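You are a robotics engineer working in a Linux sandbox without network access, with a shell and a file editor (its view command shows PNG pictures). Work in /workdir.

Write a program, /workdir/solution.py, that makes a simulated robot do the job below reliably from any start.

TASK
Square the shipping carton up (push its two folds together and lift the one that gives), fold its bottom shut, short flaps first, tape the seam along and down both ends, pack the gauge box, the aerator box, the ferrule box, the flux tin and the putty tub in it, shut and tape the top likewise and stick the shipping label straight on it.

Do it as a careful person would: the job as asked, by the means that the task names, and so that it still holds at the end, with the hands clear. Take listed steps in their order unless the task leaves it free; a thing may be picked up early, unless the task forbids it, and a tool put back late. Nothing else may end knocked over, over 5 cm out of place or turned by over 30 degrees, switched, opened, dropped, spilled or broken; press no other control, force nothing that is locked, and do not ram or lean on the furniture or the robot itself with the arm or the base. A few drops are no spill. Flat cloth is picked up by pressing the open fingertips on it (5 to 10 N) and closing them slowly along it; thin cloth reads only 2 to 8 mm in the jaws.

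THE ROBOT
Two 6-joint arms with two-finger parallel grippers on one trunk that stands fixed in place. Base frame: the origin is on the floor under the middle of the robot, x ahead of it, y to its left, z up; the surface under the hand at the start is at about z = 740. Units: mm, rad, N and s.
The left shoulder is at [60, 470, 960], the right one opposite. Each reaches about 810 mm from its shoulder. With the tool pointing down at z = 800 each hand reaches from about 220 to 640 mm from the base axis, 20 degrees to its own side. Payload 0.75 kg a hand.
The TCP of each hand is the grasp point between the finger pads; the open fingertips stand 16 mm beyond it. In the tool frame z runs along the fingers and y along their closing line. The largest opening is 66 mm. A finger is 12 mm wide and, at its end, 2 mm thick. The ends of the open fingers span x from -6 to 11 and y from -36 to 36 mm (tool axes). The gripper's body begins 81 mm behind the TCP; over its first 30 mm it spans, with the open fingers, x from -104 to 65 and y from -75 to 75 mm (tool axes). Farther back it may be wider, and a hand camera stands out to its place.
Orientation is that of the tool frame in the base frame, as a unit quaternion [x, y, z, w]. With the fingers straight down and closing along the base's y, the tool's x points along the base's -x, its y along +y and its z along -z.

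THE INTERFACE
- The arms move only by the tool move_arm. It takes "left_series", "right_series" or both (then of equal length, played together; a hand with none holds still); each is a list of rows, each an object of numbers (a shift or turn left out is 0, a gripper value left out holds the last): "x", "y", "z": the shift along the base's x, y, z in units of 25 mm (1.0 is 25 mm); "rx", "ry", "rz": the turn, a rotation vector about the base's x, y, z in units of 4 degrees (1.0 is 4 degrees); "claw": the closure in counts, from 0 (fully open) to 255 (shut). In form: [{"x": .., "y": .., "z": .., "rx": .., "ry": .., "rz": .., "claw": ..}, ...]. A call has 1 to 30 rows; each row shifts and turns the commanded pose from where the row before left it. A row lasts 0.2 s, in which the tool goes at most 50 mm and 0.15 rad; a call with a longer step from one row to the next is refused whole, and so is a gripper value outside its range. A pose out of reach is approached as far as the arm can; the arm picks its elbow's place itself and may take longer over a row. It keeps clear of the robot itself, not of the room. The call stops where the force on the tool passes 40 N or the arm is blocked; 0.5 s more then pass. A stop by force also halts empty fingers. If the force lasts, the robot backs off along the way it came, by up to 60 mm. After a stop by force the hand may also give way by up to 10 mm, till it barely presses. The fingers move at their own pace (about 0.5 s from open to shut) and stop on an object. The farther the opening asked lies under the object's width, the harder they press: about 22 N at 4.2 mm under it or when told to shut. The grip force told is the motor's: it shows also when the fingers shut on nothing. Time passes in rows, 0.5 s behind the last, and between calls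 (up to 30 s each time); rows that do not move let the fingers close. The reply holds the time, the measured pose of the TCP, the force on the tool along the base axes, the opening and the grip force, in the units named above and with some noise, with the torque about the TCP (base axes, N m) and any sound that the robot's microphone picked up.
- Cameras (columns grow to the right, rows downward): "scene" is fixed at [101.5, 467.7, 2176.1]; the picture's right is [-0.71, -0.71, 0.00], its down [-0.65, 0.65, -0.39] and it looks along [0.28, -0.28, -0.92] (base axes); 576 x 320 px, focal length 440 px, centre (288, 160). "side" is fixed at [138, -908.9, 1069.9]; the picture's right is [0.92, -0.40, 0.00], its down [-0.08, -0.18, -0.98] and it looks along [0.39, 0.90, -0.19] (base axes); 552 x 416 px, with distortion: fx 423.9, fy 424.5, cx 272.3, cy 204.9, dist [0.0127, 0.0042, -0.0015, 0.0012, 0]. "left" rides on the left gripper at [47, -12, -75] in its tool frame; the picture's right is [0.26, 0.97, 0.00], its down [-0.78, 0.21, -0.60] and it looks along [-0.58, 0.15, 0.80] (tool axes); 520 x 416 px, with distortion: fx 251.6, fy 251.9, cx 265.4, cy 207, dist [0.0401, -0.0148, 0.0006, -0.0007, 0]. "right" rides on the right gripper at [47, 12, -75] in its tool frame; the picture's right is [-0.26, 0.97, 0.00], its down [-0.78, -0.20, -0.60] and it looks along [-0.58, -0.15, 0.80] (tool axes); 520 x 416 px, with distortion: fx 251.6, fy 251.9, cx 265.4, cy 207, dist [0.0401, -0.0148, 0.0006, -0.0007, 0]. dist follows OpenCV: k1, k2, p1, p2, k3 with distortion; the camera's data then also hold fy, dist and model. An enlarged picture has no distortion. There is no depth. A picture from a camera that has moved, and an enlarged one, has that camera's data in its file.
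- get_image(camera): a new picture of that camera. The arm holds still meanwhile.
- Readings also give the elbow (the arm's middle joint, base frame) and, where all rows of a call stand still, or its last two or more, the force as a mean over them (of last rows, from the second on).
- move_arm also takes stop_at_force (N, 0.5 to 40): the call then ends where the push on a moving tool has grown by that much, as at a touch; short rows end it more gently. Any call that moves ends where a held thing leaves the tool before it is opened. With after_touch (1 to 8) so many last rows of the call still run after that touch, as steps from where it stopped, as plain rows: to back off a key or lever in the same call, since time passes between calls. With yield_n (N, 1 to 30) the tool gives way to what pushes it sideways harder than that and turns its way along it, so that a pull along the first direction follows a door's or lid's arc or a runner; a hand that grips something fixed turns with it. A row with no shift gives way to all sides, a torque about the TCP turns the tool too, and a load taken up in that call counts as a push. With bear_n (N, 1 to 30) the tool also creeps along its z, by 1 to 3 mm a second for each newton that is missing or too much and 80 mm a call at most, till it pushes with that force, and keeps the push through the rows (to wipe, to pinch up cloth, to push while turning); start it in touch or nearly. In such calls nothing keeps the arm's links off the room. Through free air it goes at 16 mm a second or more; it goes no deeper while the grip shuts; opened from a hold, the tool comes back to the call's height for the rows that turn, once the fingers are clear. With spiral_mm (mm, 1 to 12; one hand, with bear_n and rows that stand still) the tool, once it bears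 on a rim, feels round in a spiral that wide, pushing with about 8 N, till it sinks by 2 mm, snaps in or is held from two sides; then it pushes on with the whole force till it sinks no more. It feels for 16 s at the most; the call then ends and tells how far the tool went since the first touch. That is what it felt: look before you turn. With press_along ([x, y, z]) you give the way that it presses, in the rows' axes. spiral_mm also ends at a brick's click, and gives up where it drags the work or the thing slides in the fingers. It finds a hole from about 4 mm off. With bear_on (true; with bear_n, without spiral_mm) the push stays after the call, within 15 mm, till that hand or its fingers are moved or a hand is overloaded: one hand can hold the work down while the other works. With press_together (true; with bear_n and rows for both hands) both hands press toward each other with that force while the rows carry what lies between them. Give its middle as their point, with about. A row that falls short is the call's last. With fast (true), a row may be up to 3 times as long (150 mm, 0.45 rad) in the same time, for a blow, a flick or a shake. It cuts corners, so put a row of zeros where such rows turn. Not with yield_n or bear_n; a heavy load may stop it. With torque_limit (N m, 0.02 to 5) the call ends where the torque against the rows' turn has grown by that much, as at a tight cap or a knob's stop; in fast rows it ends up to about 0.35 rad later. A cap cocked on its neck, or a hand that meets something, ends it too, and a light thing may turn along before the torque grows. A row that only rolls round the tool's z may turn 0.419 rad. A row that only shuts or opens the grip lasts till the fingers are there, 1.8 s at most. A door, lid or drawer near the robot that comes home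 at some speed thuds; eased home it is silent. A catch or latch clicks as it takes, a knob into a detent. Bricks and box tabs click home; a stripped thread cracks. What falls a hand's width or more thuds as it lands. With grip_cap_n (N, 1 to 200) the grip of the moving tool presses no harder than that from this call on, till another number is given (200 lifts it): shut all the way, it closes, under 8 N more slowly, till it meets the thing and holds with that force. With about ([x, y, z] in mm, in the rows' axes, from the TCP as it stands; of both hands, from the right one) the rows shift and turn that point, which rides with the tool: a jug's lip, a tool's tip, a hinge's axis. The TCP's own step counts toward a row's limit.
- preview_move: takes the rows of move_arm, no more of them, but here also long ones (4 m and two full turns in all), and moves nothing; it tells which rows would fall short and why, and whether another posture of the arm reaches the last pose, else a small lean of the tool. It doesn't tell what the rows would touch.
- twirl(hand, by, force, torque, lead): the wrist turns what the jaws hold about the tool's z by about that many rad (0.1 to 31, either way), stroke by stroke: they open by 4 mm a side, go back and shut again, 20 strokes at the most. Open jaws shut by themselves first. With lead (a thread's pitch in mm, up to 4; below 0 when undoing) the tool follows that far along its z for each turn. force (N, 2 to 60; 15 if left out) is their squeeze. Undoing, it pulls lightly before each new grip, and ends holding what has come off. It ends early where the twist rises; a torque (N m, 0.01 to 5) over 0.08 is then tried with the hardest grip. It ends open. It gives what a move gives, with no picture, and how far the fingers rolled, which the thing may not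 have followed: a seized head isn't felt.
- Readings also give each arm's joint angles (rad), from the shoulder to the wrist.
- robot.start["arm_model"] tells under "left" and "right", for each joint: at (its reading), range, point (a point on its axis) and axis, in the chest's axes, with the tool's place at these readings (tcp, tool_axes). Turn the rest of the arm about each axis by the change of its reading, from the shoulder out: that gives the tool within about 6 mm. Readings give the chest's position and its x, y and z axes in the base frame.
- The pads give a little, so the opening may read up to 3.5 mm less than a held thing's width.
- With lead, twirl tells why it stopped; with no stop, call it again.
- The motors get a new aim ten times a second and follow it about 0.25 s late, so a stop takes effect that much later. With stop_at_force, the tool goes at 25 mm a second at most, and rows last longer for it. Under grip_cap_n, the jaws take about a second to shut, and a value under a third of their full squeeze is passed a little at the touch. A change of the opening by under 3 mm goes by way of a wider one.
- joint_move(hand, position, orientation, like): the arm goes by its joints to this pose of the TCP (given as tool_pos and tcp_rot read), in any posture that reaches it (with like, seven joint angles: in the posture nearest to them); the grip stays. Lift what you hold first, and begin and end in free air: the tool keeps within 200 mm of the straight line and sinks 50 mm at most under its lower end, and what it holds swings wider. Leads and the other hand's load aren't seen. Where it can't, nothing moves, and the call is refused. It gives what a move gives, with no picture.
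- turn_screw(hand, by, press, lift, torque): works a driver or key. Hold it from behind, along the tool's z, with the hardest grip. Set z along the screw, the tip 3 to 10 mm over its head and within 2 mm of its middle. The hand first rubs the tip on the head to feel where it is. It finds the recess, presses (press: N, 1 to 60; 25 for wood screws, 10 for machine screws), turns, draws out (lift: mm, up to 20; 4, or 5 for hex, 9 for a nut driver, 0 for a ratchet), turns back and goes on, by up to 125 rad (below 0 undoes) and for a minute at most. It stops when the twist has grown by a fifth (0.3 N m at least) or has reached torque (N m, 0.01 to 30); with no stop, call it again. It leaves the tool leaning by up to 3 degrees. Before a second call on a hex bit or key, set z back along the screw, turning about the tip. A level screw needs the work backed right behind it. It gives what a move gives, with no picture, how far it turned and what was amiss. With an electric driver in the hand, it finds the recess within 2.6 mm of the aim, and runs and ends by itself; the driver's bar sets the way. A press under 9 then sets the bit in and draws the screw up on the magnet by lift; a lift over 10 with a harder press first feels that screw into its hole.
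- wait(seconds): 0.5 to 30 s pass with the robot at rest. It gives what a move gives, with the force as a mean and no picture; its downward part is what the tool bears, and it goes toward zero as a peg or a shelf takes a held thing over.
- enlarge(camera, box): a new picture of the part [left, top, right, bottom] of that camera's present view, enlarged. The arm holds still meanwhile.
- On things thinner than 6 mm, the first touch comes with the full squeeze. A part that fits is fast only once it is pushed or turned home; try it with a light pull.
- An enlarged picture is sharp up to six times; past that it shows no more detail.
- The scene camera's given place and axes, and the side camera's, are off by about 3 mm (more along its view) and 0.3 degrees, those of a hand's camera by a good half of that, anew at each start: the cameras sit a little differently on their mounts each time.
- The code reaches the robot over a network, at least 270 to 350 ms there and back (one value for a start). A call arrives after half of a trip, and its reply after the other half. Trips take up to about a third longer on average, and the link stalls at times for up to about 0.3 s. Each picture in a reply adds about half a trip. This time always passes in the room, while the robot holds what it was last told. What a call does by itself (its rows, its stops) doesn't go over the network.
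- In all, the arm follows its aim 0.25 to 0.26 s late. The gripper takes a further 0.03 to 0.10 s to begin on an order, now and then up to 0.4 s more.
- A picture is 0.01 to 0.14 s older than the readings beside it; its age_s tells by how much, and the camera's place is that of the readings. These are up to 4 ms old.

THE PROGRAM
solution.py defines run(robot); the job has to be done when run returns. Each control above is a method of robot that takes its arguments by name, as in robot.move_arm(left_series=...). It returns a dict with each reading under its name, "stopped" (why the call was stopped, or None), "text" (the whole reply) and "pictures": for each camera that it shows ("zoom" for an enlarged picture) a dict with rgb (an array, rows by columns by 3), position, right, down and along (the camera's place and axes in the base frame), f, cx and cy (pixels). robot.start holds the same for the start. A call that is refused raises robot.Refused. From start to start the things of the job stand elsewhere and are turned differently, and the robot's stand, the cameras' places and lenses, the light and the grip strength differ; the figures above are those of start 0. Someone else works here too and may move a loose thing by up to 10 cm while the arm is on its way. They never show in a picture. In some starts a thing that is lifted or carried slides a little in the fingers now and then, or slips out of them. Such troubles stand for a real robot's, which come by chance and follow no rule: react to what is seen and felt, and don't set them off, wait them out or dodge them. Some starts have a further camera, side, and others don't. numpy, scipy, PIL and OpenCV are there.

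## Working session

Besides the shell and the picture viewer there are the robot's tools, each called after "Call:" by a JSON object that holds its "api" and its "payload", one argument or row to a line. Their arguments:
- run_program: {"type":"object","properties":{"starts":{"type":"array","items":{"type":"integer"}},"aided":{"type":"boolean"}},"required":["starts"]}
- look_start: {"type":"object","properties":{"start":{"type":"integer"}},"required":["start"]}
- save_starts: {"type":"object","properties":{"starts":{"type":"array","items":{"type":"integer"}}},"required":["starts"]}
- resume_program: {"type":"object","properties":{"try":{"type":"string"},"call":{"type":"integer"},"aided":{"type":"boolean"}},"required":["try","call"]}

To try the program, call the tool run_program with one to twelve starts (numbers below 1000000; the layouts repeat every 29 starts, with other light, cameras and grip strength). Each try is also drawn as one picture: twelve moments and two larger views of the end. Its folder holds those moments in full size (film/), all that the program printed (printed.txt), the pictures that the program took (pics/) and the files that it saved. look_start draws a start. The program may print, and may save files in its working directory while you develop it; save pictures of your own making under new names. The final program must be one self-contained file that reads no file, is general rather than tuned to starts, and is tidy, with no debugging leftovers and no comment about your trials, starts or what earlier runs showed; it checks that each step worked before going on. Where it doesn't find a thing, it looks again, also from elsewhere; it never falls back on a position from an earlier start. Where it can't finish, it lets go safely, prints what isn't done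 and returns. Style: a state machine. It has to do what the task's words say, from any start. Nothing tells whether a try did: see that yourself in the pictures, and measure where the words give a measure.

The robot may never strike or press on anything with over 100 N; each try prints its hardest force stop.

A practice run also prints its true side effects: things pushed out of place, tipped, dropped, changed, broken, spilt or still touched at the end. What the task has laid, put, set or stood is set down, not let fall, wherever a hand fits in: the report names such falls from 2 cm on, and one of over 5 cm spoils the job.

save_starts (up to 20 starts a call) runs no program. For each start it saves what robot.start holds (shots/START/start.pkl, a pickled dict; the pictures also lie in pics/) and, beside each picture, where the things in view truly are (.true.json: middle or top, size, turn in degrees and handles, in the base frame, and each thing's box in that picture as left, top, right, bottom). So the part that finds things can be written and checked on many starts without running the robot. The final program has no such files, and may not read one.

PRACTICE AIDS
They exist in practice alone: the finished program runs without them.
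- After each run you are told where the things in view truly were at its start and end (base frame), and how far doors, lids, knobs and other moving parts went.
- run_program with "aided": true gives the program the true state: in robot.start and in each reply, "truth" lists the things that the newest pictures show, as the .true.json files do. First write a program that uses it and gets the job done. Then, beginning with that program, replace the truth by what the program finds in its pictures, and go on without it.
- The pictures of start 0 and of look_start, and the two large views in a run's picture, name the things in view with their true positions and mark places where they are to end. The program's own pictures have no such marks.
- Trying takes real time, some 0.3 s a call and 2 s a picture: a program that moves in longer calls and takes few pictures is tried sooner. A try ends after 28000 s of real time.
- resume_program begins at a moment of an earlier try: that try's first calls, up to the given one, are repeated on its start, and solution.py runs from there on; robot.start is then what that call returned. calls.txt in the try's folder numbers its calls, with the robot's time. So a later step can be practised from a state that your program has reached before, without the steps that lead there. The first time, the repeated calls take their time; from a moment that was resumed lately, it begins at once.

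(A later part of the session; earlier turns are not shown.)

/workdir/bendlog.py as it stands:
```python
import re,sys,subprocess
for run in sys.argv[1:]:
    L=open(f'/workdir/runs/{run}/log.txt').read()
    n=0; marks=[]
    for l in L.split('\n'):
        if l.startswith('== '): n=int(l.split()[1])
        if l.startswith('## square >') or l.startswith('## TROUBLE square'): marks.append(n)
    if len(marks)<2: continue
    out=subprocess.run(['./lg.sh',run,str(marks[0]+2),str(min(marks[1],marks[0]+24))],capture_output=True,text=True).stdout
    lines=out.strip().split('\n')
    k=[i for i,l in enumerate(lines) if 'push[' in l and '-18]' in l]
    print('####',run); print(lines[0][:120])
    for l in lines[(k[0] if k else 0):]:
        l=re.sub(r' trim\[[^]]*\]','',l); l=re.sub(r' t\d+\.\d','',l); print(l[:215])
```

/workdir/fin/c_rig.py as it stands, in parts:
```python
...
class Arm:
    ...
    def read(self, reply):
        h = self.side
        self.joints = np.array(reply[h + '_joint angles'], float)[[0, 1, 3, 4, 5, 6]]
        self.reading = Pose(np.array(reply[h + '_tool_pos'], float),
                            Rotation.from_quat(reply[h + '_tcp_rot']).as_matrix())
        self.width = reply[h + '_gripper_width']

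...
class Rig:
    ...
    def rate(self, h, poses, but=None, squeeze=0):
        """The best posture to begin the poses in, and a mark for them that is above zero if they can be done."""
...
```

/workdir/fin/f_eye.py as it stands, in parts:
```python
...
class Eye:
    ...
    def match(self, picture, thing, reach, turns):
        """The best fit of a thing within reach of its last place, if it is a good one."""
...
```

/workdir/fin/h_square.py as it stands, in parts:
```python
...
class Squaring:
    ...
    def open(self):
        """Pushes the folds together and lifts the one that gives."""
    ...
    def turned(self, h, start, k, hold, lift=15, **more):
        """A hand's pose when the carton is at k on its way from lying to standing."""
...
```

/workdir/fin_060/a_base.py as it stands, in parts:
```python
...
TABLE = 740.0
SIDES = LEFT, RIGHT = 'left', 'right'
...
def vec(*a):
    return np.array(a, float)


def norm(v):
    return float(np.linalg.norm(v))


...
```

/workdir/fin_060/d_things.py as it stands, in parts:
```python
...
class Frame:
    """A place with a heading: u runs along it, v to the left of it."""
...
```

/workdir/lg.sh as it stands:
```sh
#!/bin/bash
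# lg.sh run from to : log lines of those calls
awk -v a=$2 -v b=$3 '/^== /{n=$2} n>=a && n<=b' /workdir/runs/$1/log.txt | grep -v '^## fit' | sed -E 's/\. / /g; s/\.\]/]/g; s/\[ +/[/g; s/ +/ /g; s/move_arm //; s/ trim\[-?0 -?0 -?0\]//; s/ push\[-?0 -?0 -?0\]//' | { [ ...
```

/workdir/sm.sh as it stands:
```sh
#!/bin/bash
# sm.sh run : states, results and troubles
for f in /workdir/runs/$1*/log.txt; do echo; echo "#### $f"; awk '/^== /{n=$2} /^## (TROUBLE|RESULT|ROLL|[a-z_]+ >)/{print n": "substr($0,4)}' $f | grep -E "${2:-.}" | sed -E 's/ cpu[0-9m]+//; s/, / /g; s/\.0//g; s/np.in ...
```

View /workdir/m.png

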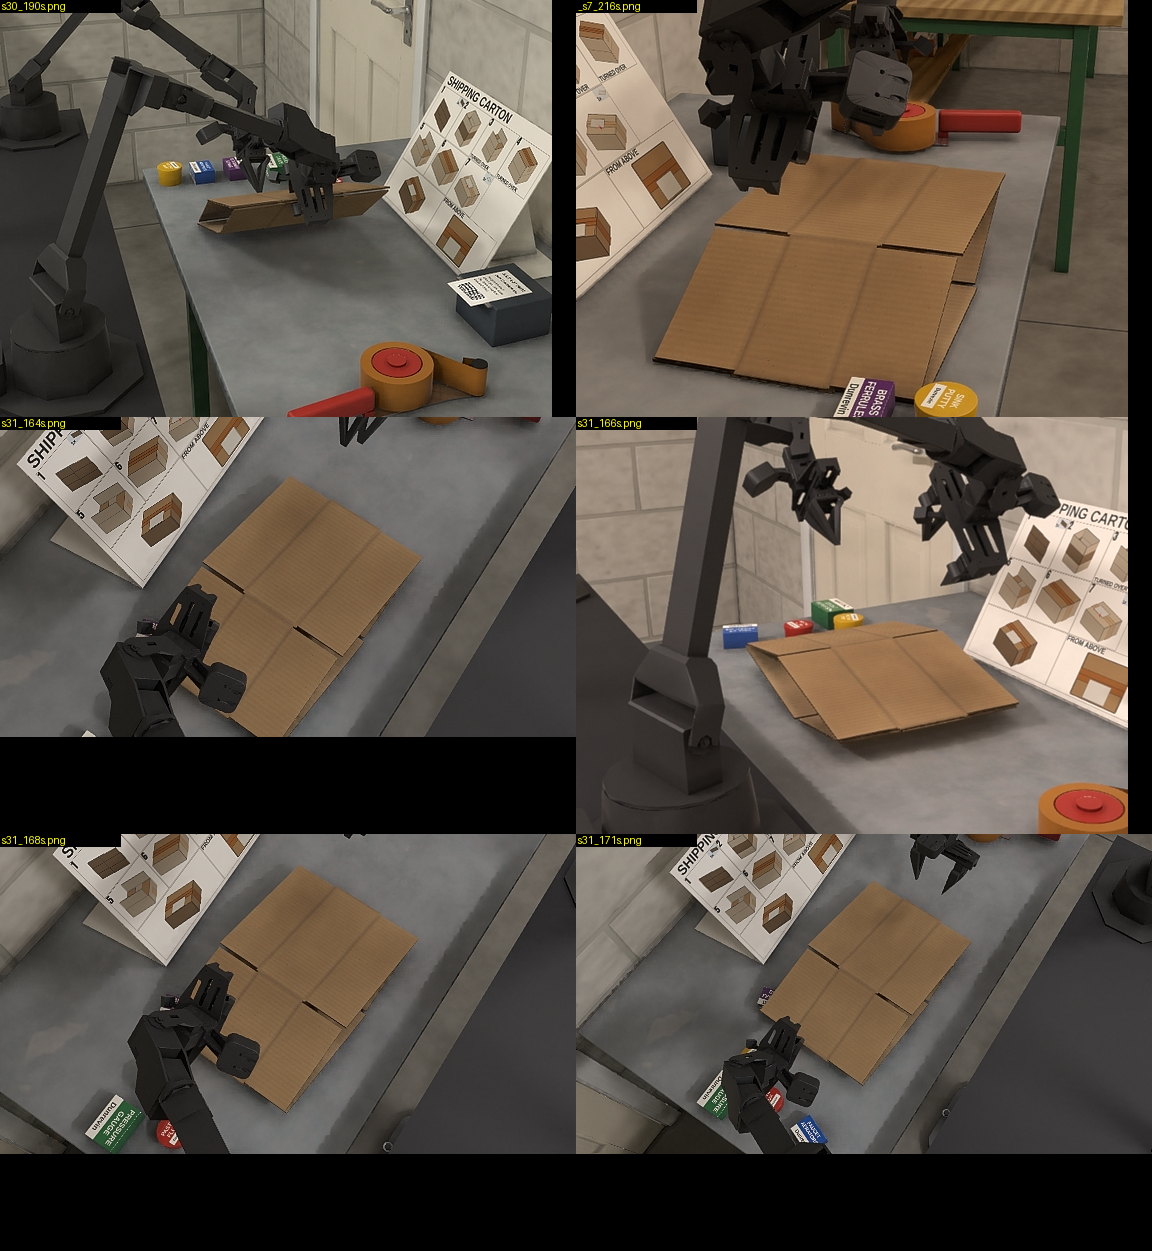

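```bash
cd /workdir; ./sm.sh 061_start32 | cut -c1-150| head -14; python3 bendlog.py 061_start32 061_start33 061_start8 061_start9 | cut -c1-170; ./lg.sh 061_start13 170 181 | cut -c1-200
```

```text
#### /workdir/runs/061_start32/log.txt
13: survey > calibrate 03:00 [449 56 -105 2] lw=2 [[452 61 742] -105 0]
74: calibrate > clear 03:03 [449 56 -105 3] lw=2 [[452 61 742] -105 0]
114: clear > slide 03:05 [449 56 -105 3] lw=2 [[452 61 742] -105 0]
118: slide > square 03:05 [449 56 -105 3] lw=2 [[452 61 742] -105 0]
136: square > square 03:06 [449 56 -105 20] lw=20 [[452 62 742] -106 0]
154: square > square 03:07 [449 56 -106 87] lw=92 [[449 58 742] -107 0]
156: square > stand 03:07 [446 53 -107 92] lw=92 [[449 58 742] -107 0]
158: TROUBLE stand the left arm has no good way to do the next move lw=92 [[449 58 742] -107 0]
162: TROUBLE stand the left arm has no good way to do the next move lw=92 [[449 58 742] -107 0]
165: TROUBLE stand the left arm has no good way to do the next move lw=92 [[449 58 742] -107 0]
168: TROUBLE stand the left arm has no good way to do the next move lw=92 [[449 58 742] -107 0]
171: TROUBLE stand the left arm has no good way to do the next move lw=92 [[449 58 742] -107 0]
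#### 061_start32
138 enlarge scene |## spot carton True [449 56.2 -105.9 21.1] true [452.0, 62.0, 742.0] -106.0 lw=20 
146 4 l | l p[477 168 740] miss[3 5 2] r1 F[-4 8 20] push[-2 -8 -18] w0.0
147 7 r | r p[379 -193 798] miss[1 -2 -1] r0 F[-4 -2 3] w65.7
148 3 r | r p[380 -193 798] miss[0 -2 -1] r0 F[-4 -7 4] w29.1
149 30 r | r p[415 -63 904] miss[2 -5 -1] r1 F[-4 -7 15] push[2 6 -16] w37.6
150 1 r | r p[415 -63 904] miss[2 -5 -1] r1 F[-3 -8 14] push[2 6 -16] w37.6
151 18 l | l p[491 212 942] miss[0 0 0] r0 F[0 -0 -4] w0.0
152 20 r | r p[451 52 852] miss[1 2 -0] r1 F[-10 -13 10] push[0 0 -9] w60.7
153 wait
154 18 r | r p[405 -106 975] miss[0 -0 -1] r1 F[-0 -0 -5] w65.7 |## square > square cpu1m180 03:07 [449, 56, -106, 87] lw=92 [[449.0, 58.0, 742.0], -107.0, 0]
#### 061_start33
166 enlarge scene |## spot carton True [477.7 15.8 -91 21.9] true [486.0, 18.0, 742.0] -91.0 lw=20 
172 4 l | l p[476 133 741] miss[1 4 1] r0 F[0 9 19] push[-0 -8 -18] w0.1
173 7 r | r p[477 -244 794] miss[-1 -1 2] r0 F[-6 -1 4] w66.0
174 3 r | r p[481 -249 795] miss[-6 5 2] r1 F[-6 -4 4] w23.0
175 30 r | r p[475 -103 904] miss[3 -10 -1] r1 F[-1 -4 20] push[0 6 -16] w37.3
176 1 r | r p[475 -102 904] miss[3 -10 -1] r1 F[-2 -4 19] push[0 6 -16] w37.3
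177 18 l | l p[478 177 941] miss[-0 0 1] r1 F[1 -1 -3] w0.1
178 20 r | r p[485 9 853] miss[-5 6 -0] r0 F[-9 -10 12] push[0 0 -9] w60.6
179 wait
180 18 r | r p[476 -153 971] miss[1 0 3] r0 F[0 0 -5] w66.1 |## square > square cpu0m187 03:07 [478, 16, -91, 87] lw=91 [[484.0, 10.0, 742.0], -92.0, 0]
#### 061_start8
168 enlarge scene |## spot carton True [479.1 21.1 -92.9 20.5] true [485.0, 15.0, 742.0] -93.0 lw=18 
176 4 l | l p[480 141 741] miss[2 1 1] r0 F[-3 10 21] push[-0 -8 -18] w0.3
177 7 r | r p[469 -241 798] miss[-1 2 -2] r0 F[-6 -2 4] w65.8
178 3 r | r p[473 -242 799] miss[-4 3 -2] r1 F[-2 -4 2] w23.1
179 30 r | r p[473 -100 903] miss[2 -7 0] r1 F[-1 -4 15] push[0 6 -16] w36.6
180 1 r | r p[473 -100 903] miss[2 -7 0] r1 F[-1 -4 15] push[0 6 -16] w36.6
181 18 l | l p[487 187 944] miss[-2 -4 -2] r0 F[-0 -1 -5] w0.3
182 20 r | r p[484 14 851] miss[-3 6 2] r1 F[-10 -10 11] push[0 0 -9] w60.2
183 wait
184 18 r | r p[473 -147 974] miss[-0 -0 0] r0 F[0 0 -4] w66.0 |## square > square cpu1m178 03:08 [479, 21, -93, 87] lw=91 [[483.0, 10.0, 742.0], -94.0, 0]
#### 061_start9
255 enlarge scene |## spot carton True [485.1 -43.5 -91.3 24.1] true [488.0, -38.0, 742.0] -91.0 lw=20 
264 4 l | l p[483 66 746] miss[3 11 -4] r1 F[5 5 19] push[-0 -8 -18] w0.0
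265 7 r | r p[485 -321 796] miss[-3 17 0] r2 F[-4 -7 4] w63.9
266 3 r | r p[489 -333 795] miss[-7 29 2] r4 F[-4 -12 4] w20.8
267 30 r | r p[491 -169 925] miss[-6 -3 -22] r4 F[-5 -7 29] push[0 6 -16] w32.6
268 1 r | r p[491 -168 925] miss[-6 -3 -22] r4 F[-4 -7 30] push[0 6 -16] w32.6
269 18 l | l p[487 115 944] miss[-1 3 -2] r0 F[1 -1 -5] w0.0
270 20 r | r p[502 -55 879] miss[-14 11 -27] r3 F[-12 -14 26] push[0 0 -9] w59.6
271 wait
272 18 r | r p[485 -216 992] miss[-2 5 -18] r1 F[0 0 -4] w66.1 |## square > square cpu1m181 03:10 [485, -43, -91, 87] lw=91 [[483.0, -81.0, 742.0], -92.0, 0]

170 enlarge scene |## spot carton True [466.6 51.9 -91 2.9] true [464.0, 50.0, 742.0] -91.0 lw=2 
171 4 lr t364.6 | l p[467 187 754] miss[-1 -3 3] r0 F[2 -0 3] w0.0 | r p[459 -254 757] miss[2 0 4] r0 F[-2 0 3] w66.1
172 2 lr t365.9 | l p[462 183 752] miss[4 1 5] r1 trim[-1 -3 3] F[3 0 -5] w0.0 | r p[460 -253 759] miss[1 -0 2] r1 trim[2 0 4] F[-4 1 -3] w66.1
173 2 l t367.1 | l p[467 181 760] miss[-1 2 -3] r0 trim[2 -3 8] F[-1 1 -6] w0.0
174 6 l t369.2 | l p[466 166 748] miss[-0 7 -6] r0 trim[2 -3 8] F[-6 4 3] push[-0 -2 -2] w0.0
175 4 l t370.9 | l p[467 165 746] miss[-1 8 -4] r0 trim[2 -3 8] F[-4 8 19] push[-0 -8 -18] w0.0
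176 9 r t373.5 | r p[466 -242 745] miss[-5 2 -4] r1 trim[2 0 4] F[-8 -8 6] push[0 2 -0] w66.1
177 14 r t377.2 | r p[465 -240 772] miss[-4 4 -1] r1 trim[2 0 4] F[2 -14 -5] push[0 11 -1] w66.1
178 25 r t381.6 | r p[488 -221 870] miss[-25 108 31] r3 trim[2 0 4] F[8 3 -1] push[0 5 -3] w66.1 | !! stopped in row 18 (right hand): the arm was blocked (hand on something outside); the commanded pos
179 wait t392.5
180 19 lr t397.2 | l p[467 170 750] miss[-1 3 -8] r1 trim[2 -3 8] F[6 -3 -5] push[-0 -0 -4] w0.0 | r p[464 -224 813] miss[-3 -3 -14] r2 F[2 1 4] w66.1
181 6 rl t399.3 | l p[473 179 846] miss[-7 4 -14] r1 trim[2 -3 8] F[-0 -1 -5] w0.0 | r p[463 -254 903] miss[-2 -4 -15] r2 F[-1 1 -5] w66.1 |## square > square cpu1m180 03:06 [466, 52, -91, 20] lw=2 [[
```

```bash
cd /workdir; cat fin/e_sight.py fin/f_eye.py
```

```text
# ---------------------------------------------------------------- finding shapes in pictures

# Hue and its leeway, and the saturations between which a pixel comes to count, all against the table's grey.
COLOURS = {'brown': (63, 24, 0.12, 0.38), 'orange': (64, 12, 0.56, 0.72), 'red': (32, 14, 0.25, 0.6),
           'yellow': (78, 11, 0.5, 0.8), 'green': (162, 35, 0.12, 0.32), 'blue': (-115, 30, 0.16, 0.4),
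           'purple': (-28, 30, 0.12, 0.3)}
UNSEEN = 0.35   # what a hidden pixel counts for in a search

Edges = namedtuple('Edges', 'a b t normal pixel')   # at t between two corners, the outline crosses this pixel
Fit = namedtuple('Fit', 'x match seen')             # the share of the visible outline that is met, the visible share


def ramp(value, low, high):
    return np.clip((value - low) / (high - low), 0, 1)


def tint(rgb):
    logs = np.log(rgb.astype(np.float32) + 6)
    return np.stack([logs[..., 0] - logs[..., 1], (logs[..., 0] + logs[..., 1]) / 2 - logs[..., 2]], -1)


class Picture:
    """A pinhole picture; the columns of its camera's R are right, down and along."""

    def __init__(self, data):
        self.rgb = np.ascontiguousarray(data['rgb'])
        left, _, right = np.linalg.svd(np.column_stack([data['right'], data['down'], data['along']]))
        self.camera = self.reported = Pose(np.array(data['position'], float), left @ right)
        self.f, self.centre = float(data['f']), vec(data['cx'], data['cy']) - 0.5
        self.size = np.array(self.rgb.shape[1::-1])

    def pixel(self, points, camera=None):
        camera = camera or self.camera
        q = (points - camera.p) @ camera.R
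        return q[..., :2] / np.maximum(q[..., 2:], 10) * self.f + self.centre

    def shows(self, pixels):
        return ((pixels >= 0) & (pixels <= self.size - 1)).all(-1)

    def scale(self, points):
        """Pixels to the millimetre at these points."""
        return self.f / np.maximum((points - self.camera.p) @ self.camera.R[:, 2], 30)

    def sample(self, image, pixels, outside=0.0):
        return cv2.remap(image, pixels.astype(np.float32), None, cv2.INTER_LINEAR, borderValue=outside)

    def table(self, middle, reach):
        """The colours of the table, or of what hides it, round a point."""
        steps = np.linspace(-reach, reach, 40)
        pixels = self.pixel(np.stack(np.meshgrid(middle[0] + steps, middle[1] + steps, [TABLE]), -1)[:, :, 0])
        return self.sample(self.rgb, pixels)[self.shows(pixels)]

    def grey(self, middle, reach):
        """The table's tint: the commonest among the lighter pixels that are not brown."""
        colours = self.table(middle, reach)
        tints = tint(colours[colours.min(1) > 45])
        grey = np.median(tints[tints[:, 1] < np.percentile(tints[:, 1], 40)], 0)
        for _ in range(5):
            off = np.linalg.norm(tints - grey, axis=1)
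            grey = tints[off <= max(0.06, off.min())].mean(0)
        return grey

    def lightness(self, grey, middle, reach, usual):
        """The table's lightness round a point."""
        colours = self.table(middle, reach)
        plain = colours[(np.linalg.norm(tint(colours) - grey, axis=1) < 0.15) & (colours.min(1) > 35)]
        return float(np.percentile(plain.mean(1), 60)) if len(plain) > 40 else usual

    def develop(self, grey, lightness):
        """Works out hue, saturation and lightness against the table's."""
        smooth = cv2.GaussianBlur(self.rgb.astype(np.float32), (0, 0), 0.7)
        a, b = np.moveaxis(tint(smooth) - grey.astype(np.float32), -1, 0)
        self.hue, self.saturation, self.light = np.degrees(np.arctan2(b, a)), np.hypot(a, b), smooth.mean(2) / lightness
        self.dark = ((self.light < 0.56) & (self.saturation < 0.3) | (self.light < 0.17)).astype(np.float32)
        return self

    def share(self, *colours):
        """For each pixel, how far it is of one of the colours."""
        shares = []
        for colour in colours:
            if colour == 'white':
                shares.append(ramp(self.light, 1.2, 1.45) * ramp(self.saturation, 0.3, 0.2))
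            else:
                hue, leeway, low, high = COLOURS[colour]
                shares.append(ramp(self.saturation, low, high) * ramp(self.light, 0.1, 0.2)
                              * ramp(np.abs(wrap(self.hue - hue)), 1.3 * leeway, 0.7 * leeway))
        return np.minimum(sum(shares), 1).astype(np.float32)

    def cover(self, parts):
        return fill([self.pixel(part) for part in parts], self.size)


def fill(polygons, size):
    image = np.zeros(size[::-1], np.float32)
    for points in polygons:
        cv2.fillConvexPoly(image, cv2.convexHull(np.clip(points * 16, -1e6, 1e6).round().astype(np.int32)), 1, shift=4)
    return image


def search(picture, share, shape, x, reach, turns, cell):
    """The place and heading near x where the shape covers most of the colour and has least of it round about."""
    eye = picture.camera.p
    height = np.vstack(shape(x))[:, 2].mean()
    shadows = [[(eye[:2] - x[:2] + (part - eye)[:, :2] * (height - eye[2]) / (part[:, 2:] - eye[2])) / cell
                for part in shape(x + turn * np.eye(len(x))[2])] for turn in turns]
    n, m = int(np.abs(np.vstack(sum(shadows, []))).max()) + 7, (np.ones(2) * reach / cell).astype(int)
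    spans = [x[i] + cell * np.arange(-n - m[i], n + m[i] + 1) for i in (0, 1)]
    pixels = picture.pixel(np.stack(np.meshgrid(*spans, [height]), -1)[:, :, 0])
    plan, sure = picture.sample(np.maximum(share, UNSEEN * picture.dark), pixels, UNSEEN), picture.sample(share, pixels)
    best = None
    for turn, shadow in zip(turns, shadows):
        inside = fill([part + n for part in shadow], (2 * n + 1, 2 * n + 1))
        around = cv2.dilate(inside, np.ones((11, 11))) - inside
        marks = cv2.matchTemplate(plan, inside / inside.sum() - around / around.sum(), cv2.TM_CCORR)
        covered = cv2.matchTemplate(sure, inside / inside.sum(), cv2.TM_CCORR)
        marks = np.minimum(marks, 2 * covered)
        j, i = np.unravel_index(marks.argmax(), marks.shape)
        if best is None or marks[j, i] > best[0]:
            best = marks[j, i], x + np.r_[cell * (i - m[0]), cell * (j - m[1]), turn, np.zeros(len(x) - 3)]
    return best


def outline(picture, share, parts, reach):
    """Where the colour ends within reach of the parts' outline; how many points of it are in sight, and of how many."""
    points = np.vstack(parts)
    pixels, scale = picture.pixel(points), float(np.median(picture.scale(points)))
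    found, first = [], 0
    for part in parts:
        hull = first + cv2.convexHull(pixels[first:first + len(part)].astype(np.float32), returnPoints=False)[:, 0]
        for a, b in zip(hull, np.roll(hull, -1)):
            n = math.ceil(norm(points[a] - points[b]) / 4 - 0.3)
            found += [(a, b, (i + 0.5) / n) for i in range(n)]
        first += len(part)
    a, b, t = np.array(found).T
    a, b, t = a.astype(int), b.astype(int), t[:, None]
    middle, along = picture.pixel(points[a] * (1 - t) + points[b] * t), pixels[b] - pixels[a]
    normal = along[:, ::-1] * (1, -1) / (np.linalg.norm(along, axis=1, keepdims=True) + 1e-9)
    width, span = max(2, round(2 * scale)), max(2, round(reach * scale))
    free = picture.sample(picture.cover(parts), middle[:, None] + normal[:, None] * vec(2, 2 + width)[:, None]).max(1) < 0.2
    if not free.any():
        return Edges(a[free], b[free], t[free], normal[free], middle[free]), 0, 1
    a, b, t, middle, normal = a[free], b[free], t[free], middle[free], normal[free]
    lines = middle[:, None] + normal[:, None] * (np.arange(-span - width, span + width) + 0.5)[:, None]
    sums, dark = (np.pad(np.cumsum(values, 1), ((0, 0), (1, 0))) / width for values in
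                  (picture.sample(share, lines), np.maximum(picture.sample(picture.dark, lines), ~picture.shows(lines))))
    inner, outer = sums[:, width:-width] - sums[:, :-2 * width], sums[:, 2 * width:] - sums[:, width:-width]
    hidden = dark[:, 2 * width:] - dark[:, width:-width] > 0.4
    steps = np.where(hidden, 0, inner - outer)
    rows, k = np.arange(len(a)), (steps - 0.25 * np.abs(np.linspace(-1, 1, 2 * span + 1))).argmax(1)
    good = steps[rows, k] > 0.5
    offset = k - span + (inner + outer - 1)[rows, k] * width * 0.5
    edges = Edges(*(value[good] for value in (a, b, t, normal, middle + normal * offset[:, None])))
    return edges, int((good | ~hidden[:, span]).sum()), len(a)


def misfit(picture, edges, parts, camera=None):
    """By how many millimetres the parts' outline is off the edges."""
    points = np.vstack(parts)
    points = points[edges.a] * (1 - edges.t) + points[edges.b] * edges.t
    return ((picture.pixel(points, camera) - edges.pixel) * edges.normal).sum(1) / picture.scale(points)


def solve(errors, x, expected, spread, tolerance, rounds=3):
    """Robust least squares, with each number believed to lie within its spread of the expected value."""
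    for _ in range(rounds):
        error = errors(x)
        slopes = np.column_stack([errors(x + step) - error for step in np.diag(spread / 100)]) * 100
        weighted = slopes.T * (0.3 / (1 + (error / tolerance) ** 2))
        x = x - spread * np.linalg.solve(weighted @ slopes + np.eye(len(x)), weighted @ error + (x - expected) / spread)
    return x


def fit(picture, share, shape, x, spread, reaches=(10, 6, 4, 3), expected=None):
    """Draws a shape onto the edges of its colour."""
    expected, spread = x if expected is None else expected, np.array(spread, float)
    for reach in reaches:
        edges, visible, whole = outline(picture, share, shape(x), reach)
        if len(edges.a) < 6:
            return Fit(x, 0.0, 0.0)
        x = solve(lambda k: misfit(picture, edges, shape(k)), x, expected, spread, reach / 3)
    leeway = 1.5 + 0.5 / float(picture.scale(shape(x)[0][0]))
    return Fit(x, float((np.abs(misfit(picture, edges, shape(x))) < leeway).sum()) / visible, visible / whole)


# ---------------------------------------------------------------- looking for things

SCENE = 'scene'
CAMERA = vec(47, 0, -75)   # a hand's camera, in the tool's axes
RESTS = (vec(215, 400, 1000), vec(200, 190, 960))
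LOOKOUTS = [vec(x, y, TABLE) for x in (400, 620) for y in (-450, -150, 150, 400)]


def remounted(camera, by):
    return Pose(camera.p + camera.R @ by[:3], camera.R @ spin(np.radians(by[3:])))


class Thing:
    """What a thing looks like, and the numbers of its shape: as last seen, or as expected till it is found."""

    def __init__(self, name, colours, shape, x, spread, turns, bulk=None):
        self.name, self.colours, self.turns, self.found = name, colours, turns, False
        self.become(shape, x, spread, bulk)

    def become(self, shape, x, spread, bulk=None, others=()):
        """others: what else the numbers after its place and heading may be."""
        self.shape, self.x, self.spread, self.bulk, self.others = shape, np.array(x, float), spread, bulk or shape, others

    def frame(self, z=TABLE):
        return Frame(level(self.x, z), self.x[2])

    def points(self):
        return np.vstack(self.shape(self.x))

    def paint(self, picture):
        """The picture as it is to be read for this thing, and how far each pixel may belong to it."""
        share, scale = picture.share(*self.colours), min(float(picture.scale(self.points().mean(0))), 2.5)
        disc = lambda radius: cv2.getStructuringElement(cv2.MORPH_ELLIPSE, (2 * math.ceil(radius * scale) + 1,) * 2)
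        if self.name not in ('carton', 'gun'):   # there is print on it
            if self.name != 'label':
                near = cv2.dilate(cv2.morphologyEx(share, cv2.MORPH_OPEN, disc(1)), disc(30))
                share = np.minimum(share + near * picture.share('white' if self.name in ITEMS else 'brown'), 1)
            share = cv2.morphologyEx(share, cv2.MORPH_CLOSE, disc(5 if self.name == 'signboard' else 2.5))
        if self.name == 'label':   # what is dark round it is its feeder, not an arm
            picture = copy.copy(picture)
            picture.dark = 0 * picture.dark
        return picture, share


class Eye:
    """Finds things. All places are as the scene camera has them; the arms are calibrated to agree."""

    def __init__(self, rig):
        self.rig = rig
        self.lens = {name: Picture(data) for name, data in rig.robot.start['pictures'].items()}
        self.table = {}   # its tint and lightness in each camera
        self.gauge(SCENE, self.lens[SCENE], vec(480, 0), 300)
        self.mount = {h: np.zeros(6) for h in SIDES}   # how a hand's camera sits off its given place
        tool = rig.arm[RIGHT].reading
        self.seat = Pose((self.lens[RIGHT].reported.p - tool.p) @ tool.R, tool.R.T @ self.lens[RIGHT].reported.R)
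        self.things = {thing.name: thing for thing in (
            Thing('carton', ('brown',), lying_carton, (450, 0, -90, 2), (20, 20, 5, 0.1), range(-45, 46, 5)),
            Thing('signboard', ('white',), signboard, (700, 0, 0), (30, 30, 8), range(-32, 33, 8)),
            Thing('gun', ('orange', 'red'), lying_gun, (400, -450, 0), (20, 20, 8), range(-180, 180, 10), gun_bulk),
            Thing('label', ('white',), solid(LABEL, TABLE + FEEDER[2]), (650, -380, 0), (20, 20, 8), range(-56, 57, 8), feeder),
            *(Thing(name, (item.colour,), solid(item.size, TABLE, CIRCLE if item.round else CUBE), (480, 230, 0),
                    (10, 10, 0.01 if item.round else 8), [0] if item.round else range(0, 180, 10))
              for name, item in ITEMS.items()))}

    def gauge(self, camera, picture, middle, reach):
        grey = picture.grey(middle, reach)
        self.table[camera] = grey, picture.lightness(grey, middle, reach, 105.0)

    def camera(self, h, picture, error=None, mount=None):
        """Where a hand's camera truly was."""
        return remounted(self.rig.arm[h].correct(picture.reported, picture.joints, error),
                         self.mount[h] if mount is None else mount)

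    def look(self, camera, points, margin):
        """A new picture; that of the scene camera is enlarged round the points."""
        lens = self.lens[camera]
        low, high = np.zeros(2), lens.size
        if camera == SCENE:
            pixels = lens.pixel(np.vstack([points + margin * heading(a) for a in range(0, 360, 45)]))
            low = np.clip(pixels.min(0), 0, lens.size - 60)
            high = np.clip(pixels.max(0), low + 60, lens.size)
        box = [int(k) for k in (*low, *high)]
        picture = Picture(self.rig.call('enlarge', camera=camera, box=box)['pictures']['zoom'])
        middle, reach = points.mean(0), max(np.ptp(points, axis=0).max() / 2 + margin, 150)
        if camera in SIDES:
            picture.joints = self.rig.arm[camera].joints
            picture.camera = self.camera(camera, picture)
        if camera not in self.table:
            self.gauge(camera, picture, middle, reach)
        grey, usual = self.table[camera]
        return picture.develop(grey, min(max(picture.lightness(grey, middle, reach, usual), 0.7 * usual), 1.15 * usual))

    def match(self, picture, thing, reach, turns):
        """The best fit of a thing within reach of its last place, if it is a good one."""
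        (picture, share), size = thing.paint(picture), np.ptp(thing.points(), axis=0).max()
        for name in ('signboard', 'gun'):
            if name != thing.name and thing.name != 'carton' and self.things[name].found:
                share = share * (1 - picture.cover(self.things[name].shape(self.things[name].x)))
        cell, best = 3 if size < 150 else 5, Fit(thing.x, 0.0, 0.0)
        for rest in (thing.x[3:], *thing.others):
            mark, x = search(picture, share, thing.shape, np.r_[thing.x[:3], rest], reach, turns, cell)
            found = fit(picture, share, thing.shape, x, thing.spread, (2.5 * cell, 6, 4, 3))
            if mark > 0.3 and found.seen > 0.5 and found.match > best.match:
                best = found
            if best.match > 0.85:
                break
        return best if best.match > (0.42 if thing.name in ITEMS else 0.6) else None

    def spot(self, name, picture, reach, anew=False):
        """Tells whether a picture shows the thing, and takes down where."""
        thing = self.things[name]
        anew = anew or not thing.found or len(thing.turns) == 1
        found = self.match(picture, thing, reach, thing.turns if anew else range(-24, 25, 4))
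        if found:
            thing.x, thing.found = found.x, True
            self.enter_up(name)
        return bool(found)

    def enter_up(self, name):
        thing = self.things[name]
        self.rig.room[name] = [bounds(part) for part in thing.bulk(thing.x)]

    def glance(self, name, camera, reach, anew=False):
        return self.spot(name, self.look(camera, self.things[name].points(), reach + 20), reach, anew)

    def find(self, name):
        """Looks for a thing: in the scene, again with the arms out of the way, and then from the hands."""
        thing, rig = self.things[name], self.rig
        if thing.found and self.glance(name, SCENE, 40):
            return thing.frame()
        free = [h for h in SIDES if not rig.arm[h].held]
        for rest in RESTS:
            self.rest(*free, where=rest)
            if self.glance(name, SCENE, 130 if thing.found and rest is RESTS[0] else 380, True):
                return thing.frame()
        for target in [thing.points().mean(0)] * thing.found + sorted(LOOKOUTS, key=lambda p: norm(p[:2] - thing.x[:2])):
            for h in free:
                views = self.views(h, target) if target[1] * SIGN[h] > -200 else []
                if views:
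                    rig.travel(h, min(views, key=lambda q: np.abs(q - rig.arm[h].q).sum()))
                    rig.settle(h, rounds=1, within=0)
                    thing.x[:2] = target[:2]
                    seen = self.glance(name, h, 200, True)
                    self.rest(h)
                    if seen:
                        return thing.frame()
                    break
        raise Trouble(f'the {name} is nowhere to be seen')

    def confirm(self, name='carton'):
        """Looks again, with the hands over it, whether a thing has been moved meanwhile."""
        thing = self.things[name]
        x, before = thing.x, thing.frame()
        if self.glance(name, SCENE, 120) and thing.frame().apart(before) > 14:
            raise Trouble(f'the {name} is no longer where it was')
        thing.x = x
        self.enter_up(name)

    def peer(self, h, target, facing):
        """A picture of a point of a wall from a hand's camera, or None if the arm has no view of it."""
        rig = self.rig
        views = self.views(h, target, 230, (40, 52), bearing(-facing) + vec(0, 25, -25))
        if not views:
            return None
        rig.travel(h, min(views, key=lambda q: np.abs(q - rig.arm[h].q).sum()), OPEN)
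        rig.wait(0.5)
        return self.look(h, target[None], 100)

    def rest(self, *hands, where=RESTS[0]):
        """Takes hands out of the scene camera's view of the table."""
        for h in hands:
            p = where * vec(1, SIGN[h], 1)
            if norm(self.rig.arm[h].goal.p - p) > 20:
                self.rig.enter(h, *([Pose(p, aim(-Z, x=side * Y))] for side in (1, -1)))

    def views(self, h, target, away=330, tilts=(12, 28, 42), azimuths=range(0, 360, 45)):
        """Postures in which a hand's camera sees a point from above it."""
        found, boxes, other = [], self.rig.obstacles(), self.rig.arm[OTHER[h]].balls()
        for tilt, azimuth, roll in itertools.product(tilts, azimuths, range(0, 360, 60)):
            way = heading(azimuth) * sin(tilt) - Z * cos(tilt)
            pose = touch(target - away * way, aim(way, x=heading(roll)) @ rot(Y, 22), CAMERA)
            found += [q for q in postures(h, pose)[:1] if slack(q) > 0.2 and clearance(arm_balls(h, q, OPEN), boxes, other) > away / 7]
        return found

    def calibrate(self, h):
        """Finds how far an arm's readings are off, from varied views of the flat carton and of what lies beside it."""
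        rig, carton = self.rig, self.things['carton']
        before = self.find('carton')
        beside = [thing.points().mean(0) for thing in self.things.values()
                  if thing.found and thing.name in (ITEMS if h == LEFT else ('gun', 'label'))]
        chosen, pictures = [], []
        for target, count in ((carton.points().mean(0), 5), (np.mean(beside or [carton.points().mean(0)], 0), 3)):
            views = np.array(self.views(h, target))
            for _ in range(count):
                apart = [np.linalg.norm(views - q, axis=1) for q, _ in chosen or [(rig.arm[h].q, None)]]
                chosen.append((views[np.min(apart, 0).argmax()], count == 5))
        while chosen:
            chosen.sort(key=lambda view: -np.abs(view[0] - rig.arm[h].q).max())
            q, centred = chosen.pop()
            rig.travel(h, q, OPEN)
            rig.wait(0.5)
            pictures.append((self.look(h, carton.points(), 100), centred))
        self.rest(h)
        if self.find('carton').apart(before) > 5:
            raise Trouble('the carton was moved during the calibration')
        self.adjust(h, pictures)

    def adjust(self, h, pictures):
        """Fits the errors of an arm and of its camera so that the pictures show the things where they are."""
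        carton, arm = self.things['carton'], self.rig.arm[h]
        things = [thing for thing in self.things.values() if thing.found and thing.name != 'signboard']
        shapes = {thing: thing.shape(thing.x) for thing in things}
        painted = {(p, thing): thing.paint(p) for p, _ in pictures for thing in things
                   if thing is carton or p.shows(p.pixel(thing.points().mean(0)))}
        edges = {}
        for p in (p for p, centred in pictures if centred):
            x = search(*painted[p, carton], carton.shape, carton.x, 70, range(-12, 13, 3), 5)[1]
            x = fit(*painted[p, carton], carton.shape, x, carton.spread, (16, 12)).x
            edges[p, carton] = outline(*painted[p, carton], carton.shape(x), 14)[0]

        def errors(k):
            cameras = {p: self.camera(h, p, k[:9], k[9:15]) for p, _ in pictures}
            shapes[carton] = carton.shape(carton.x + vec(0, 0, k[15], 0))
            return np.concatenate([misfit(p, found, shapes[thing], cameras[p]) for (p, thing), found in edges.items()]) / 2

        spread = vec(*[2.5] * 6, 8, 8, 4, *[1.5] * 3, *[0.2] * 3, 0.4)
        e = solve(errors, 0 * spread, 0 * spread, spread, 15, 4)
        for reach in (12, 8, 6, 4, 3):
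            for (p, thing), (shown, share) in painted.items():
                p.camera = shown.camera = self.camera(h, p, e[:9], e[9:15])
                if (p, thing) in edges or reach < 10:
                    edges[p, thing] = outline(shown, share, shapes[thing], reach)[0]
            e = solve(errors, e, 0 * e, spread, reach / 6)
        if len(errors(e)) < 500 or np.median(np.abs(errors(e))) > 0.6:
            raise Trouble(f'the views from the {h} hand do not agree')
        arm.recalibrate(e[:9])
        self.mount[h] = e[9:15]

    def held_gun(self, axes, grip):
        """The roller's place and the gun's axes in the right tool's, if it was gripped with these axes at this point."""
        picture = self.look(RIGHT, np.array([level(self.rig.arm[RIGHT].goal.p, TABLE)]), 200)
        picture.camera = remounted(self.seat, self.mount[RIGHT])
        shares, spread = (picture.share('red'), picture.share('orange')), vec(8, 1, 5, 1.5, 8, 1.5)

        def seat(x):
            R = axes @ spin(np.radians(x[3:]))
            return R @ (x[:3] - grip), R

        fits = []
        for droop in (2, 12, 22, 32):
            x = expected = vec(0, 0, 0, 0, droop, 0)
            for reach in (10, 8, 6, 4, 3, 2):
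                edges = [outline(picture, share, [part], reach)[0] for share, part in zip(shares, gun_parts(*seat(x)))]
                errors = lambda k: np.concatenate([misfit(picture, found, [part])
                                                   for found, part in zip(edges, gun_parts(*seat(k)))])
                x = solve(errors, x, expected, spread, reach / 4)
            fits.append((np.clip(1 - np.abs(errors(x)), 0, 1).sum(), x))
        mark, x = max(fits, key=lambda found: found[0])
        if mark < 20:
            raise Trouble('the tape gun is not to be seen in the fingers')
        handle, R = seat(x)
        return handle + R @ ROLLER, R
```

```bash
cd /workdir; cat vl.py | head -40; cat > trimstat.py <<'E'
import re,glob,numpy as np
rows=[]
for f in glob.glob('runs/06[01]_*/log.txt'):
    last={}
    for l in open(f):
        m=re.match(r'   ([lr]) p\[(.*?)\] miss\[(.*?)\] r(\d+) trim\[(.*?)\] F\[(.*?)\] push\[(.*?)\]',l)
        if not m: continue
        h=m[1]; p,miss,trim,F,push=(np.array(m[i].split(),float) for i in (2,3,5,6,7))
        if h in last:
            p0,t0,m0=last[h]
            if not push.any() and trim.any() and (trim==t0).all() and np.linalg.norm(p-p0)>10 and np.abs(miss).max()<12 and np.abs(trim).max()<12: rows.append((miss,trim))
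        last[h]=p,trim,miss
M=np.array([r[0] for r in rows]);T=np.array([r[1] for r in rows]);print(len(M))
for i in range(3):
    k=-(M[:,i]@T[:,i])/(T[:,i]@T[:,i]); print(i,'k',k.round(2),'rms with',M[:,i].std().round(2),'without',(M+T)[:,i].std().round(2),'half',(M+T/2)[:,i].std().round(2),'trim rms',np.sqrt((T[:,i]**2).mean()).round(2))
E
python3 trimstat.py
```

```text
import os; os.environ['OMP_NUM_THREADS']='1'; os.environ['OPENBLAS_NUM_THREADS']='1'
import glob as _g
exec(''.join(open(f).read() for f in sorted(_g.glob('/workdir/fin/[a-y]_*.py'))))
import json,glob,pickle,time,sys
from PIL import Image
np.set_printoptions(suppress=True, precision=1, linewidth=220)
def data(path):
    j=json.load(open(path.replace('.png','.json'))); j['rgb']=np.array(Image.open(path).convert('RGB'))
    if 'dist' in j and any(j['dist']): j['rgb']=cv2.undistort(j['rgb'],np.array([[j['f'],0,j['cx']-.5],[0,j['f'],j['cy']-.5],[0,0,1]]),np.array(j['dist']))
    return j
def truth(s):
    T={}
    for f in glob.glob(f'shots/{s}/pics/000_*.true.json'): T.update({t['name']:t for t in json.load(open(f))['things']})
    return T
def draw(im,pic,parts,k=1,col=(0,255,255)):
    m=fill([(pic.pixel(p)+.5)*k-.5 for p in parts],pic.size*k).astype(np.uint8); im[(m-cv2.erode(m,np.ones((3,3))))>0]=col
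def tile(ims,cols,out='m.png'):
    h=max(i.shape[0] for i in ims); w=max(i.shape[1] for i in ims); rows=(len(ims)+cols-1)//cols
    W=np.zeros((rows*h,cols*w,3),np.uint8)
    for k,i in enumerate(ims):
        if i.ndim==2: i=np.dstack([(i*255).astype(np.uint8)]*3)
        W[(k//cols)*h:(k//cols)*h+i.shape[0],(k%cols)*w:(k%cols)*w+i.shape[1]]=i
    Image.fromarray(W).save(out)
1041
0 k 0.54 rms with 2.08 without 2.02 half 1.77 trim rms 2.07
1 k 0.5 rms with 1.95 without 1.94 half 1.67 trim rms 2.02
2 k 0.19 rms with 3.22 without 4.54 half 3.34 trim rms 4.19
```

```bash
cd /workdir; cat > ld.py <<'E'
"""load(run, call) -> the job as it was at that mark, with the present code"""
exec(open('/workdir/vl.py').read())
import types
_m = sys.modules['_sol'] = types.ModuleType('_sol')
FACT = {'standing_carton': standing_carton, 'solid': solid}
class Made:
    def __call__(s, x): return FACT[s.name](*s.a)(x)
for n, c in list(globals().items()):
    if isinstance(c, (type, types.FunctionType)): setattr(_m, n, c)
def load(run, call):
    M = pickle.load(open(f'/workdir/runs/{run}/marks.pkl', 'rb')); k = [k for k in M if k.endswith(f'@{call}')][0]
    job, n, T = pickle.loads(M[k]); return job, T
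E
grep MARK runs/061_start32/log.txt | sed -n 5,10p; cat > t1.py <<'E'
exec(open('ld.py').read())
job,T=load('061_start32',157); sq=job.squaring; rig=job.rig
print({k:v.x.round() for k,v in job.eye.things.items()})
for start in [(Frame(vec(446,53,TABLE),-107),92),(Frame(vec(480,40,TABLE),-90),92),(Frame(vec(480,-40,TABLE),-90),92)]:
  def plan(h, hold):
    first = lambda back: sq.turned(h, start, 0, hold, lift=0, bend=(0, 12), back=back, gap=56)
    return ([first(70), first(45), first(0), sq.turned(h, start, 0, hold, lift=0, bend=(6, 12), gap=0)] + [sq.turned(h, start, k, hold) for k in (0, 0.15, 0.3, 0.5, 0.7, 0.85, 1)])
  for h in SIDES:
    print(h,[(hold,round(rig.rate(h,plan(h,hold))[0],2),round(rig.rate(h,plan(h,hold),('carton',))[0],2)) for hold in itertools.product((-10,0,10,20,30,40),(1,-1))])
E
python3 t1.py; cat dry2.py | head -70
```

```text
## MARK square@119
## MARK square@137
## MARK square@155
## MARK stand@157
## MARK stand@161
## MARK stand@164
{'carton': array([ 446.,   53., -107.,   92.]), 'signboard': array([724.,  67.,   1.]), 'gun': array([ 350., -431.,   10.]), 'label': array([ 679., -301.,   -9.]), 'gauge box': array([302., 342.,  90.]), 'aerator box': array([302., 432., 174.]), 'ferrule box': array([374., 330.,  90.]), 'flux tin': array([405., 414.,   0.]), 'putty tub': array([512., 386.,  -0.])}
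left [((-10, 1), np.float64(-0.45), np.float64(-0.45)), ((-10, -1), np.float64(0.07), np.float64(-1.18)), ((0, 1), np.float64(-0.61), np.float64(-0.61)), ((0, -1), np.float64(0.02), np.float64(-0.38)), ((10, 1), np.float64(-0.78), np.float64(-0.78)), ((10, -1), np.float64(-0.27), np.float64(-0.27)), ((20, 1), np.float64(-0.32), np.float64(-0.32)), ((20, -1), np.float64(-0.34), np.float64(-0.34)), ((30, 1), np.float64(-0.49), np.float64(-0.49)), ((30, -1), np.float64(-0.53), np.float64(-0.53)), ((40, 1), np.float64(-0.81), np.float64(-0.81)), ((40, -1), np.float64(-0.88), np.float64(-0.88))]
right [((-10, 1), np.float64(0.12), np.float64(-0.16)), ((-10, -1), np.float64(0.13), np.float64(-0.17)), ((0, 1), np.float64(0.22), np.float64(-0.36)), ((0, -1), np.float64(0.23), np.float64(-0.37)), ((10, 1), np.float64(0.24), np.float64(-0.24)), ((10, -1), np.float64(0.25), np.float64(-0.53)), ((20, 1), np.float64(0.24), np.float64(0.15)), ((20, -1), np.float64(0.25), np.float64(-0.68)), ((30, 1), np.float64(0.23), np.float64(0.23)), ((30, -1), np.float64(0.23), np.float64(-0.56)), ((40, 1), np.float64(0.07), np.float64(0.07)), ((40, -1), np.float64(0.07), np.float64(-0.17))]
left [((-10, 1), np.float64(-0.4), np.float64(-0.4)), ((-10, -1), np.float64(0.22), np.float64(-1.28)), ((0, 1), np.float64(-0.09), np.float64(-0.09)), ((0, -1), np.float64(0.23), np.float64(-0.37)), ((10, 1), np.float64(0.04), np.float64(0.04)), ((10, -1), np.float64(0.23), np.float64(-0.29)), ((20, 1), np.float64(0.15), np.float64(0.15)), ((20, -1), np.float64(0.22), np.float64(-0.43)), ((30, 1), np.float64(0.25), np.float64(0.25)), ((30, -1), np.float64(0.22), np.float64(0.03)), ((40, 1), np.float64(0.13), np.float64(0.13)), ((40, -1), np.float64(0.11), np.float64(0.11))]
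right [((-10, 1), np.float64(0.12), np.float64(-0.16)), ((-10, -1), np.float64(0.25), np.float64(-0.16)), ((0, 1), np.float64(0.19), np.float64(-0.22)), ((0, -1), np.float64(0.25), np.float64(-0.31)), ((10, 1), np.float64(0.24), np.float64(0.24)), ((10, -1), np.float64(0.25), np.float64(-0.27)), ((20, 1), np.float64(0.24), np.float64(0.24)), ((20, -1), np.float64(0.25), np.float64(-0.38)), ((30, 1), np.float64(0.23), np.float64(0.23)), ((30, -1), np.float64(0.23), np.float64(0.07)), ((40, 1), np.float64(0.07), np.float64(0.07)), ((40, -1), np.float64(0.07), np.float64(0.07))]
left [((-10, 1), np.float64(0.06), np.float64(-0.4)), ((-10, -1), np.float64(0.23), np.float64(-0.37)), ((0, 1), np.float64(0.12), np.float64(-0.28)), ((0, -1), np.float64(0.23), np.float64(-0.37)), ((10, 1), np.float64(0.2), np.float64(0.2)), ((10, -1), np.float64(0.23), np.float64(-0.29)), ((20, 1), np.float64(0.25), np.float64(0.25)), ((20, -1), np.float64(0.23), np.float64(-0.42)), ((30, 1), np.float64(0.25), np.float64(0.25)), ((30, -1), np.float64(0.22), np.float64(0.03)), ((40, 1), np.float64(0.13), np.float64(0.13)), ((40, -1), np.float64(0.11), np.float64(0.11))]
right [((-10, 1), np.float64(-0.09), np.float64(-0.09)), ((-10, -1), np.float64(0.24), np.float64(-0.17)), ((0, 1), np.float64(0.02), np.float64(-0.23)), ((0, -1), np.float64(0.25), np.float64(-0.31)), ((10, 1), np.float64(0.12), np.float64(0.12)), ((10, -1), np.float64(0.25), np.float64(-0.27)), ((20, 1), np.float64(0.24), np.float64(0.24)), ((20, -1), np.float64(0.25), np.float64(-0.38)), ((30, 1), np.float64(0.22), np.float64(0.22)), ((30, -1), np.float64(0.23), np.float64(0.07)), ((40, 1), np.float64(0.07), np.float64(0.07)), ((40, -1), np.float64(0.07), np.float64(0.07))]
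"""Kinematic dry run of the job on a layout: python3 dry2.py start [-v]"""
from vl import *
import types,traceback
def dry(S,verbose=False):
    st=pickle.load(open(f'shots/{S}/start.pkl','rb')); T=truth(S); LOG={}; now=['']
    class Rob:
        start=st; Refused=KeyError; t=0; n=0
        def __init__(s): s.r=dict(st,stopped=None,text=''); s.pose={h:Pose(np.array(st[h+'_tool_pos']),Rotation.from_quat(st[h+'_tcp_rot']).as_matrix()) for h in SIDES}; s.q={h:np.array(st[h+'_joint angles'])[[0,1,3,4,5,6]] for h in SIDES}
        def put(s,h,pose,q=None):
            s.pose[h]=pose; q=posture_near(h,pose,s.q[h] if q is None else q); sw=np.abs(q-s.q[h]).max(); s.q[h]=q
            s.r[h+'_tool_pos']=pose.p; s.r[h+'_tcp_rot']=Rotation.from_matrix(pose.R).as_quat(); s.r[h+'_joint angles']=np.insert(q,2,0)
            L=LOG.setdefault(now[0],{}); upd=lambda k,v:L.__setitem__(k,min(L.get(k,999),v))
            upd('lim'+h[0],min((q-Q_MIN).min(),(Q_MAX-q).min(),q[2]-.35)); upd('swing'+h[0],.6-sw); a=job.rig.arm[h]; b=arm_balls(h,q,a.gap,a.held)
            upd('arms',clearance(b,[],arm_balls(OTHER[h],s.q[OTHER[h]],job.rig.arm[OTHER[h]].gap,job.rig.arm[OTHER[h]].held)))
            for n,boxes in job.rig.room.items():
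                if n not in('lane','carton') and not(n in ITEMS and now[0] in('clear','pack')): upd(h[0]+':'+n[:5],clearance(b[6:] if n in('table','gun','label') else b,boxes))
        def move_arm(s,**k):
            s.n+=1; s.t+=.9
            for i in range(len(next(iter(k.values())))):
                s.t+=.2
                for h in SIDES:
                    if h+'_series' in k:
                        w=k[h+'_series'][i]; s.put(h,Pose(s.pose[h].p+25*vec(*[w.get(a,0) for a in 'xyz']),spin(np.radians([4*w.get('r'+a,0) for a in 'xyz']))@s.pose[h].R))
            return dict(s.r)
        def joint_move(s,hand,position,orientation,like): print('JUMP',now[0]); s.put(hand,Pose(np.array(position),Rotation.from_quat(orientation).as_matrix()),np.array(like)[[0,1,3,4,5,6]]); return dict(s.r)
        def wait(s,seconds): s.t+=seconds; return dict(s.r)
    Arm.command=lambda self,pose:(setattr(self,'q',posture_near(self.side,pose,self.q)),Pose(pose.p,pose.R))[1]
    rob=Rob(); job=Job(rob); eye=job.eye; Rig.holds=lambda *a:True; Rig.nudge=lambda *a:None
    P=Picture(st['pictures']['scene']); P.develop(*eye.table[SCENE]); sb=eye.things['signboard']; sb.x=eye.match(P,sb,250,sb.turns).x
    for n,t in eye.things.items():
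        k=T.get({'carton':'shipping carton','label':'shipping label'}.get(n,n))
        if k: t.x[:3]=*k['centre'][:2],wrap(k['yaw']+90,180) if n=='label' else k['yaw']
        elif n=='gun':
            f=eye.match(P,t,200,[10]); t.x[:]=f.x if f else {1:(405,-574,10),14:(405,-524,10)}.get(S,(405,-524,10))
        elif n in ITEMS: print('no',n)
        t.found=True; eye.enter_up(n)
    eye.calibrate=lambda h:None
    eye.look=lambda *a:None; eye.spot=lambda n,*a:(eye.enter_up(n),True)[1]; eye.adjust=lambda *a:None
    def held(axes,grip): R=axes@rot(Y,12); return R@(ROLLER-grip+vec(8,0,0)),R
    eye.held_gun=held; job.taping.covered=lambda *a:np.ones(20); job.taping.has_gun=lambda:job.taping.in_hand is not None; _g=eye.glance; eye.glance=lambda n,c,r,*a:(False if n=='label' and r==20 else _g(n,c,r,*a)); eye.look=lambda *a:1; moved=[]; _f=job.packing.fetch; job.packing.fetch=lambda n:(_f(n),moved.append(n[:2]+str(job.packing.place(n).origin[:2].round().astype(int).tolist())))
    state='survey'; seq=[]; out=[]; _t=job.rig.travel
    def travel(h,q,gap=None):
        if q[4]<0: out.append('neg'+h[0]+now[0])
        _t(h,q,gap)
    job.rig.travel=travel
    try:
        for _ in range(70):
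            now[0]=state+('2' if job.rim==RIM_ON_BOTTOM and state in('fold','tape','inspect') else '')
            if state=='square' and job.carton.x[3]<8: out.append('site%s'%job.carton.x[:3].round().astype(int).tolist())
            seq.append(state[:6]+str(int(rob.t))); state=getattr(job,state)()
            if not state: break
    except Trouble as e: out.append(f'TROUBLE {now[0]}: {e}')
    except Exception: traceback.print_exc()
    out=[o for o in out if o not in("neglsquare","negrturn","negrcarry")]; LOG={s:{k:v for k,v in L.items() if not(k[:3]=="swi" and abs(v+.1)<.01) and not(s=="take_label" and k=="r:label")} for s,L in LOG.items()}
    bad=[f"{s}({' '.join(f'{k}={v:.2f}' if k[:3] in('lim','swi') else f'{k}={v:.0f}' for k,v in L.items() if v<(0 if k[:3] in('lim','swi') else 3) and not(k[2:]=='table' and s in('clear','take_gun','stow_gun','pack')))})" for s,L in LOG.items()]
    print(S,f't{rob.t:.0f}',*moved,*out,'|',*[b for b in bad if '()' not in b],flush=True)
    if '-v' in sys.argv: print(*seq)
    return job
if __name__=='__main__':
    for S in sys.argv[1:]: S.isdigit() and dry(int(S))
```

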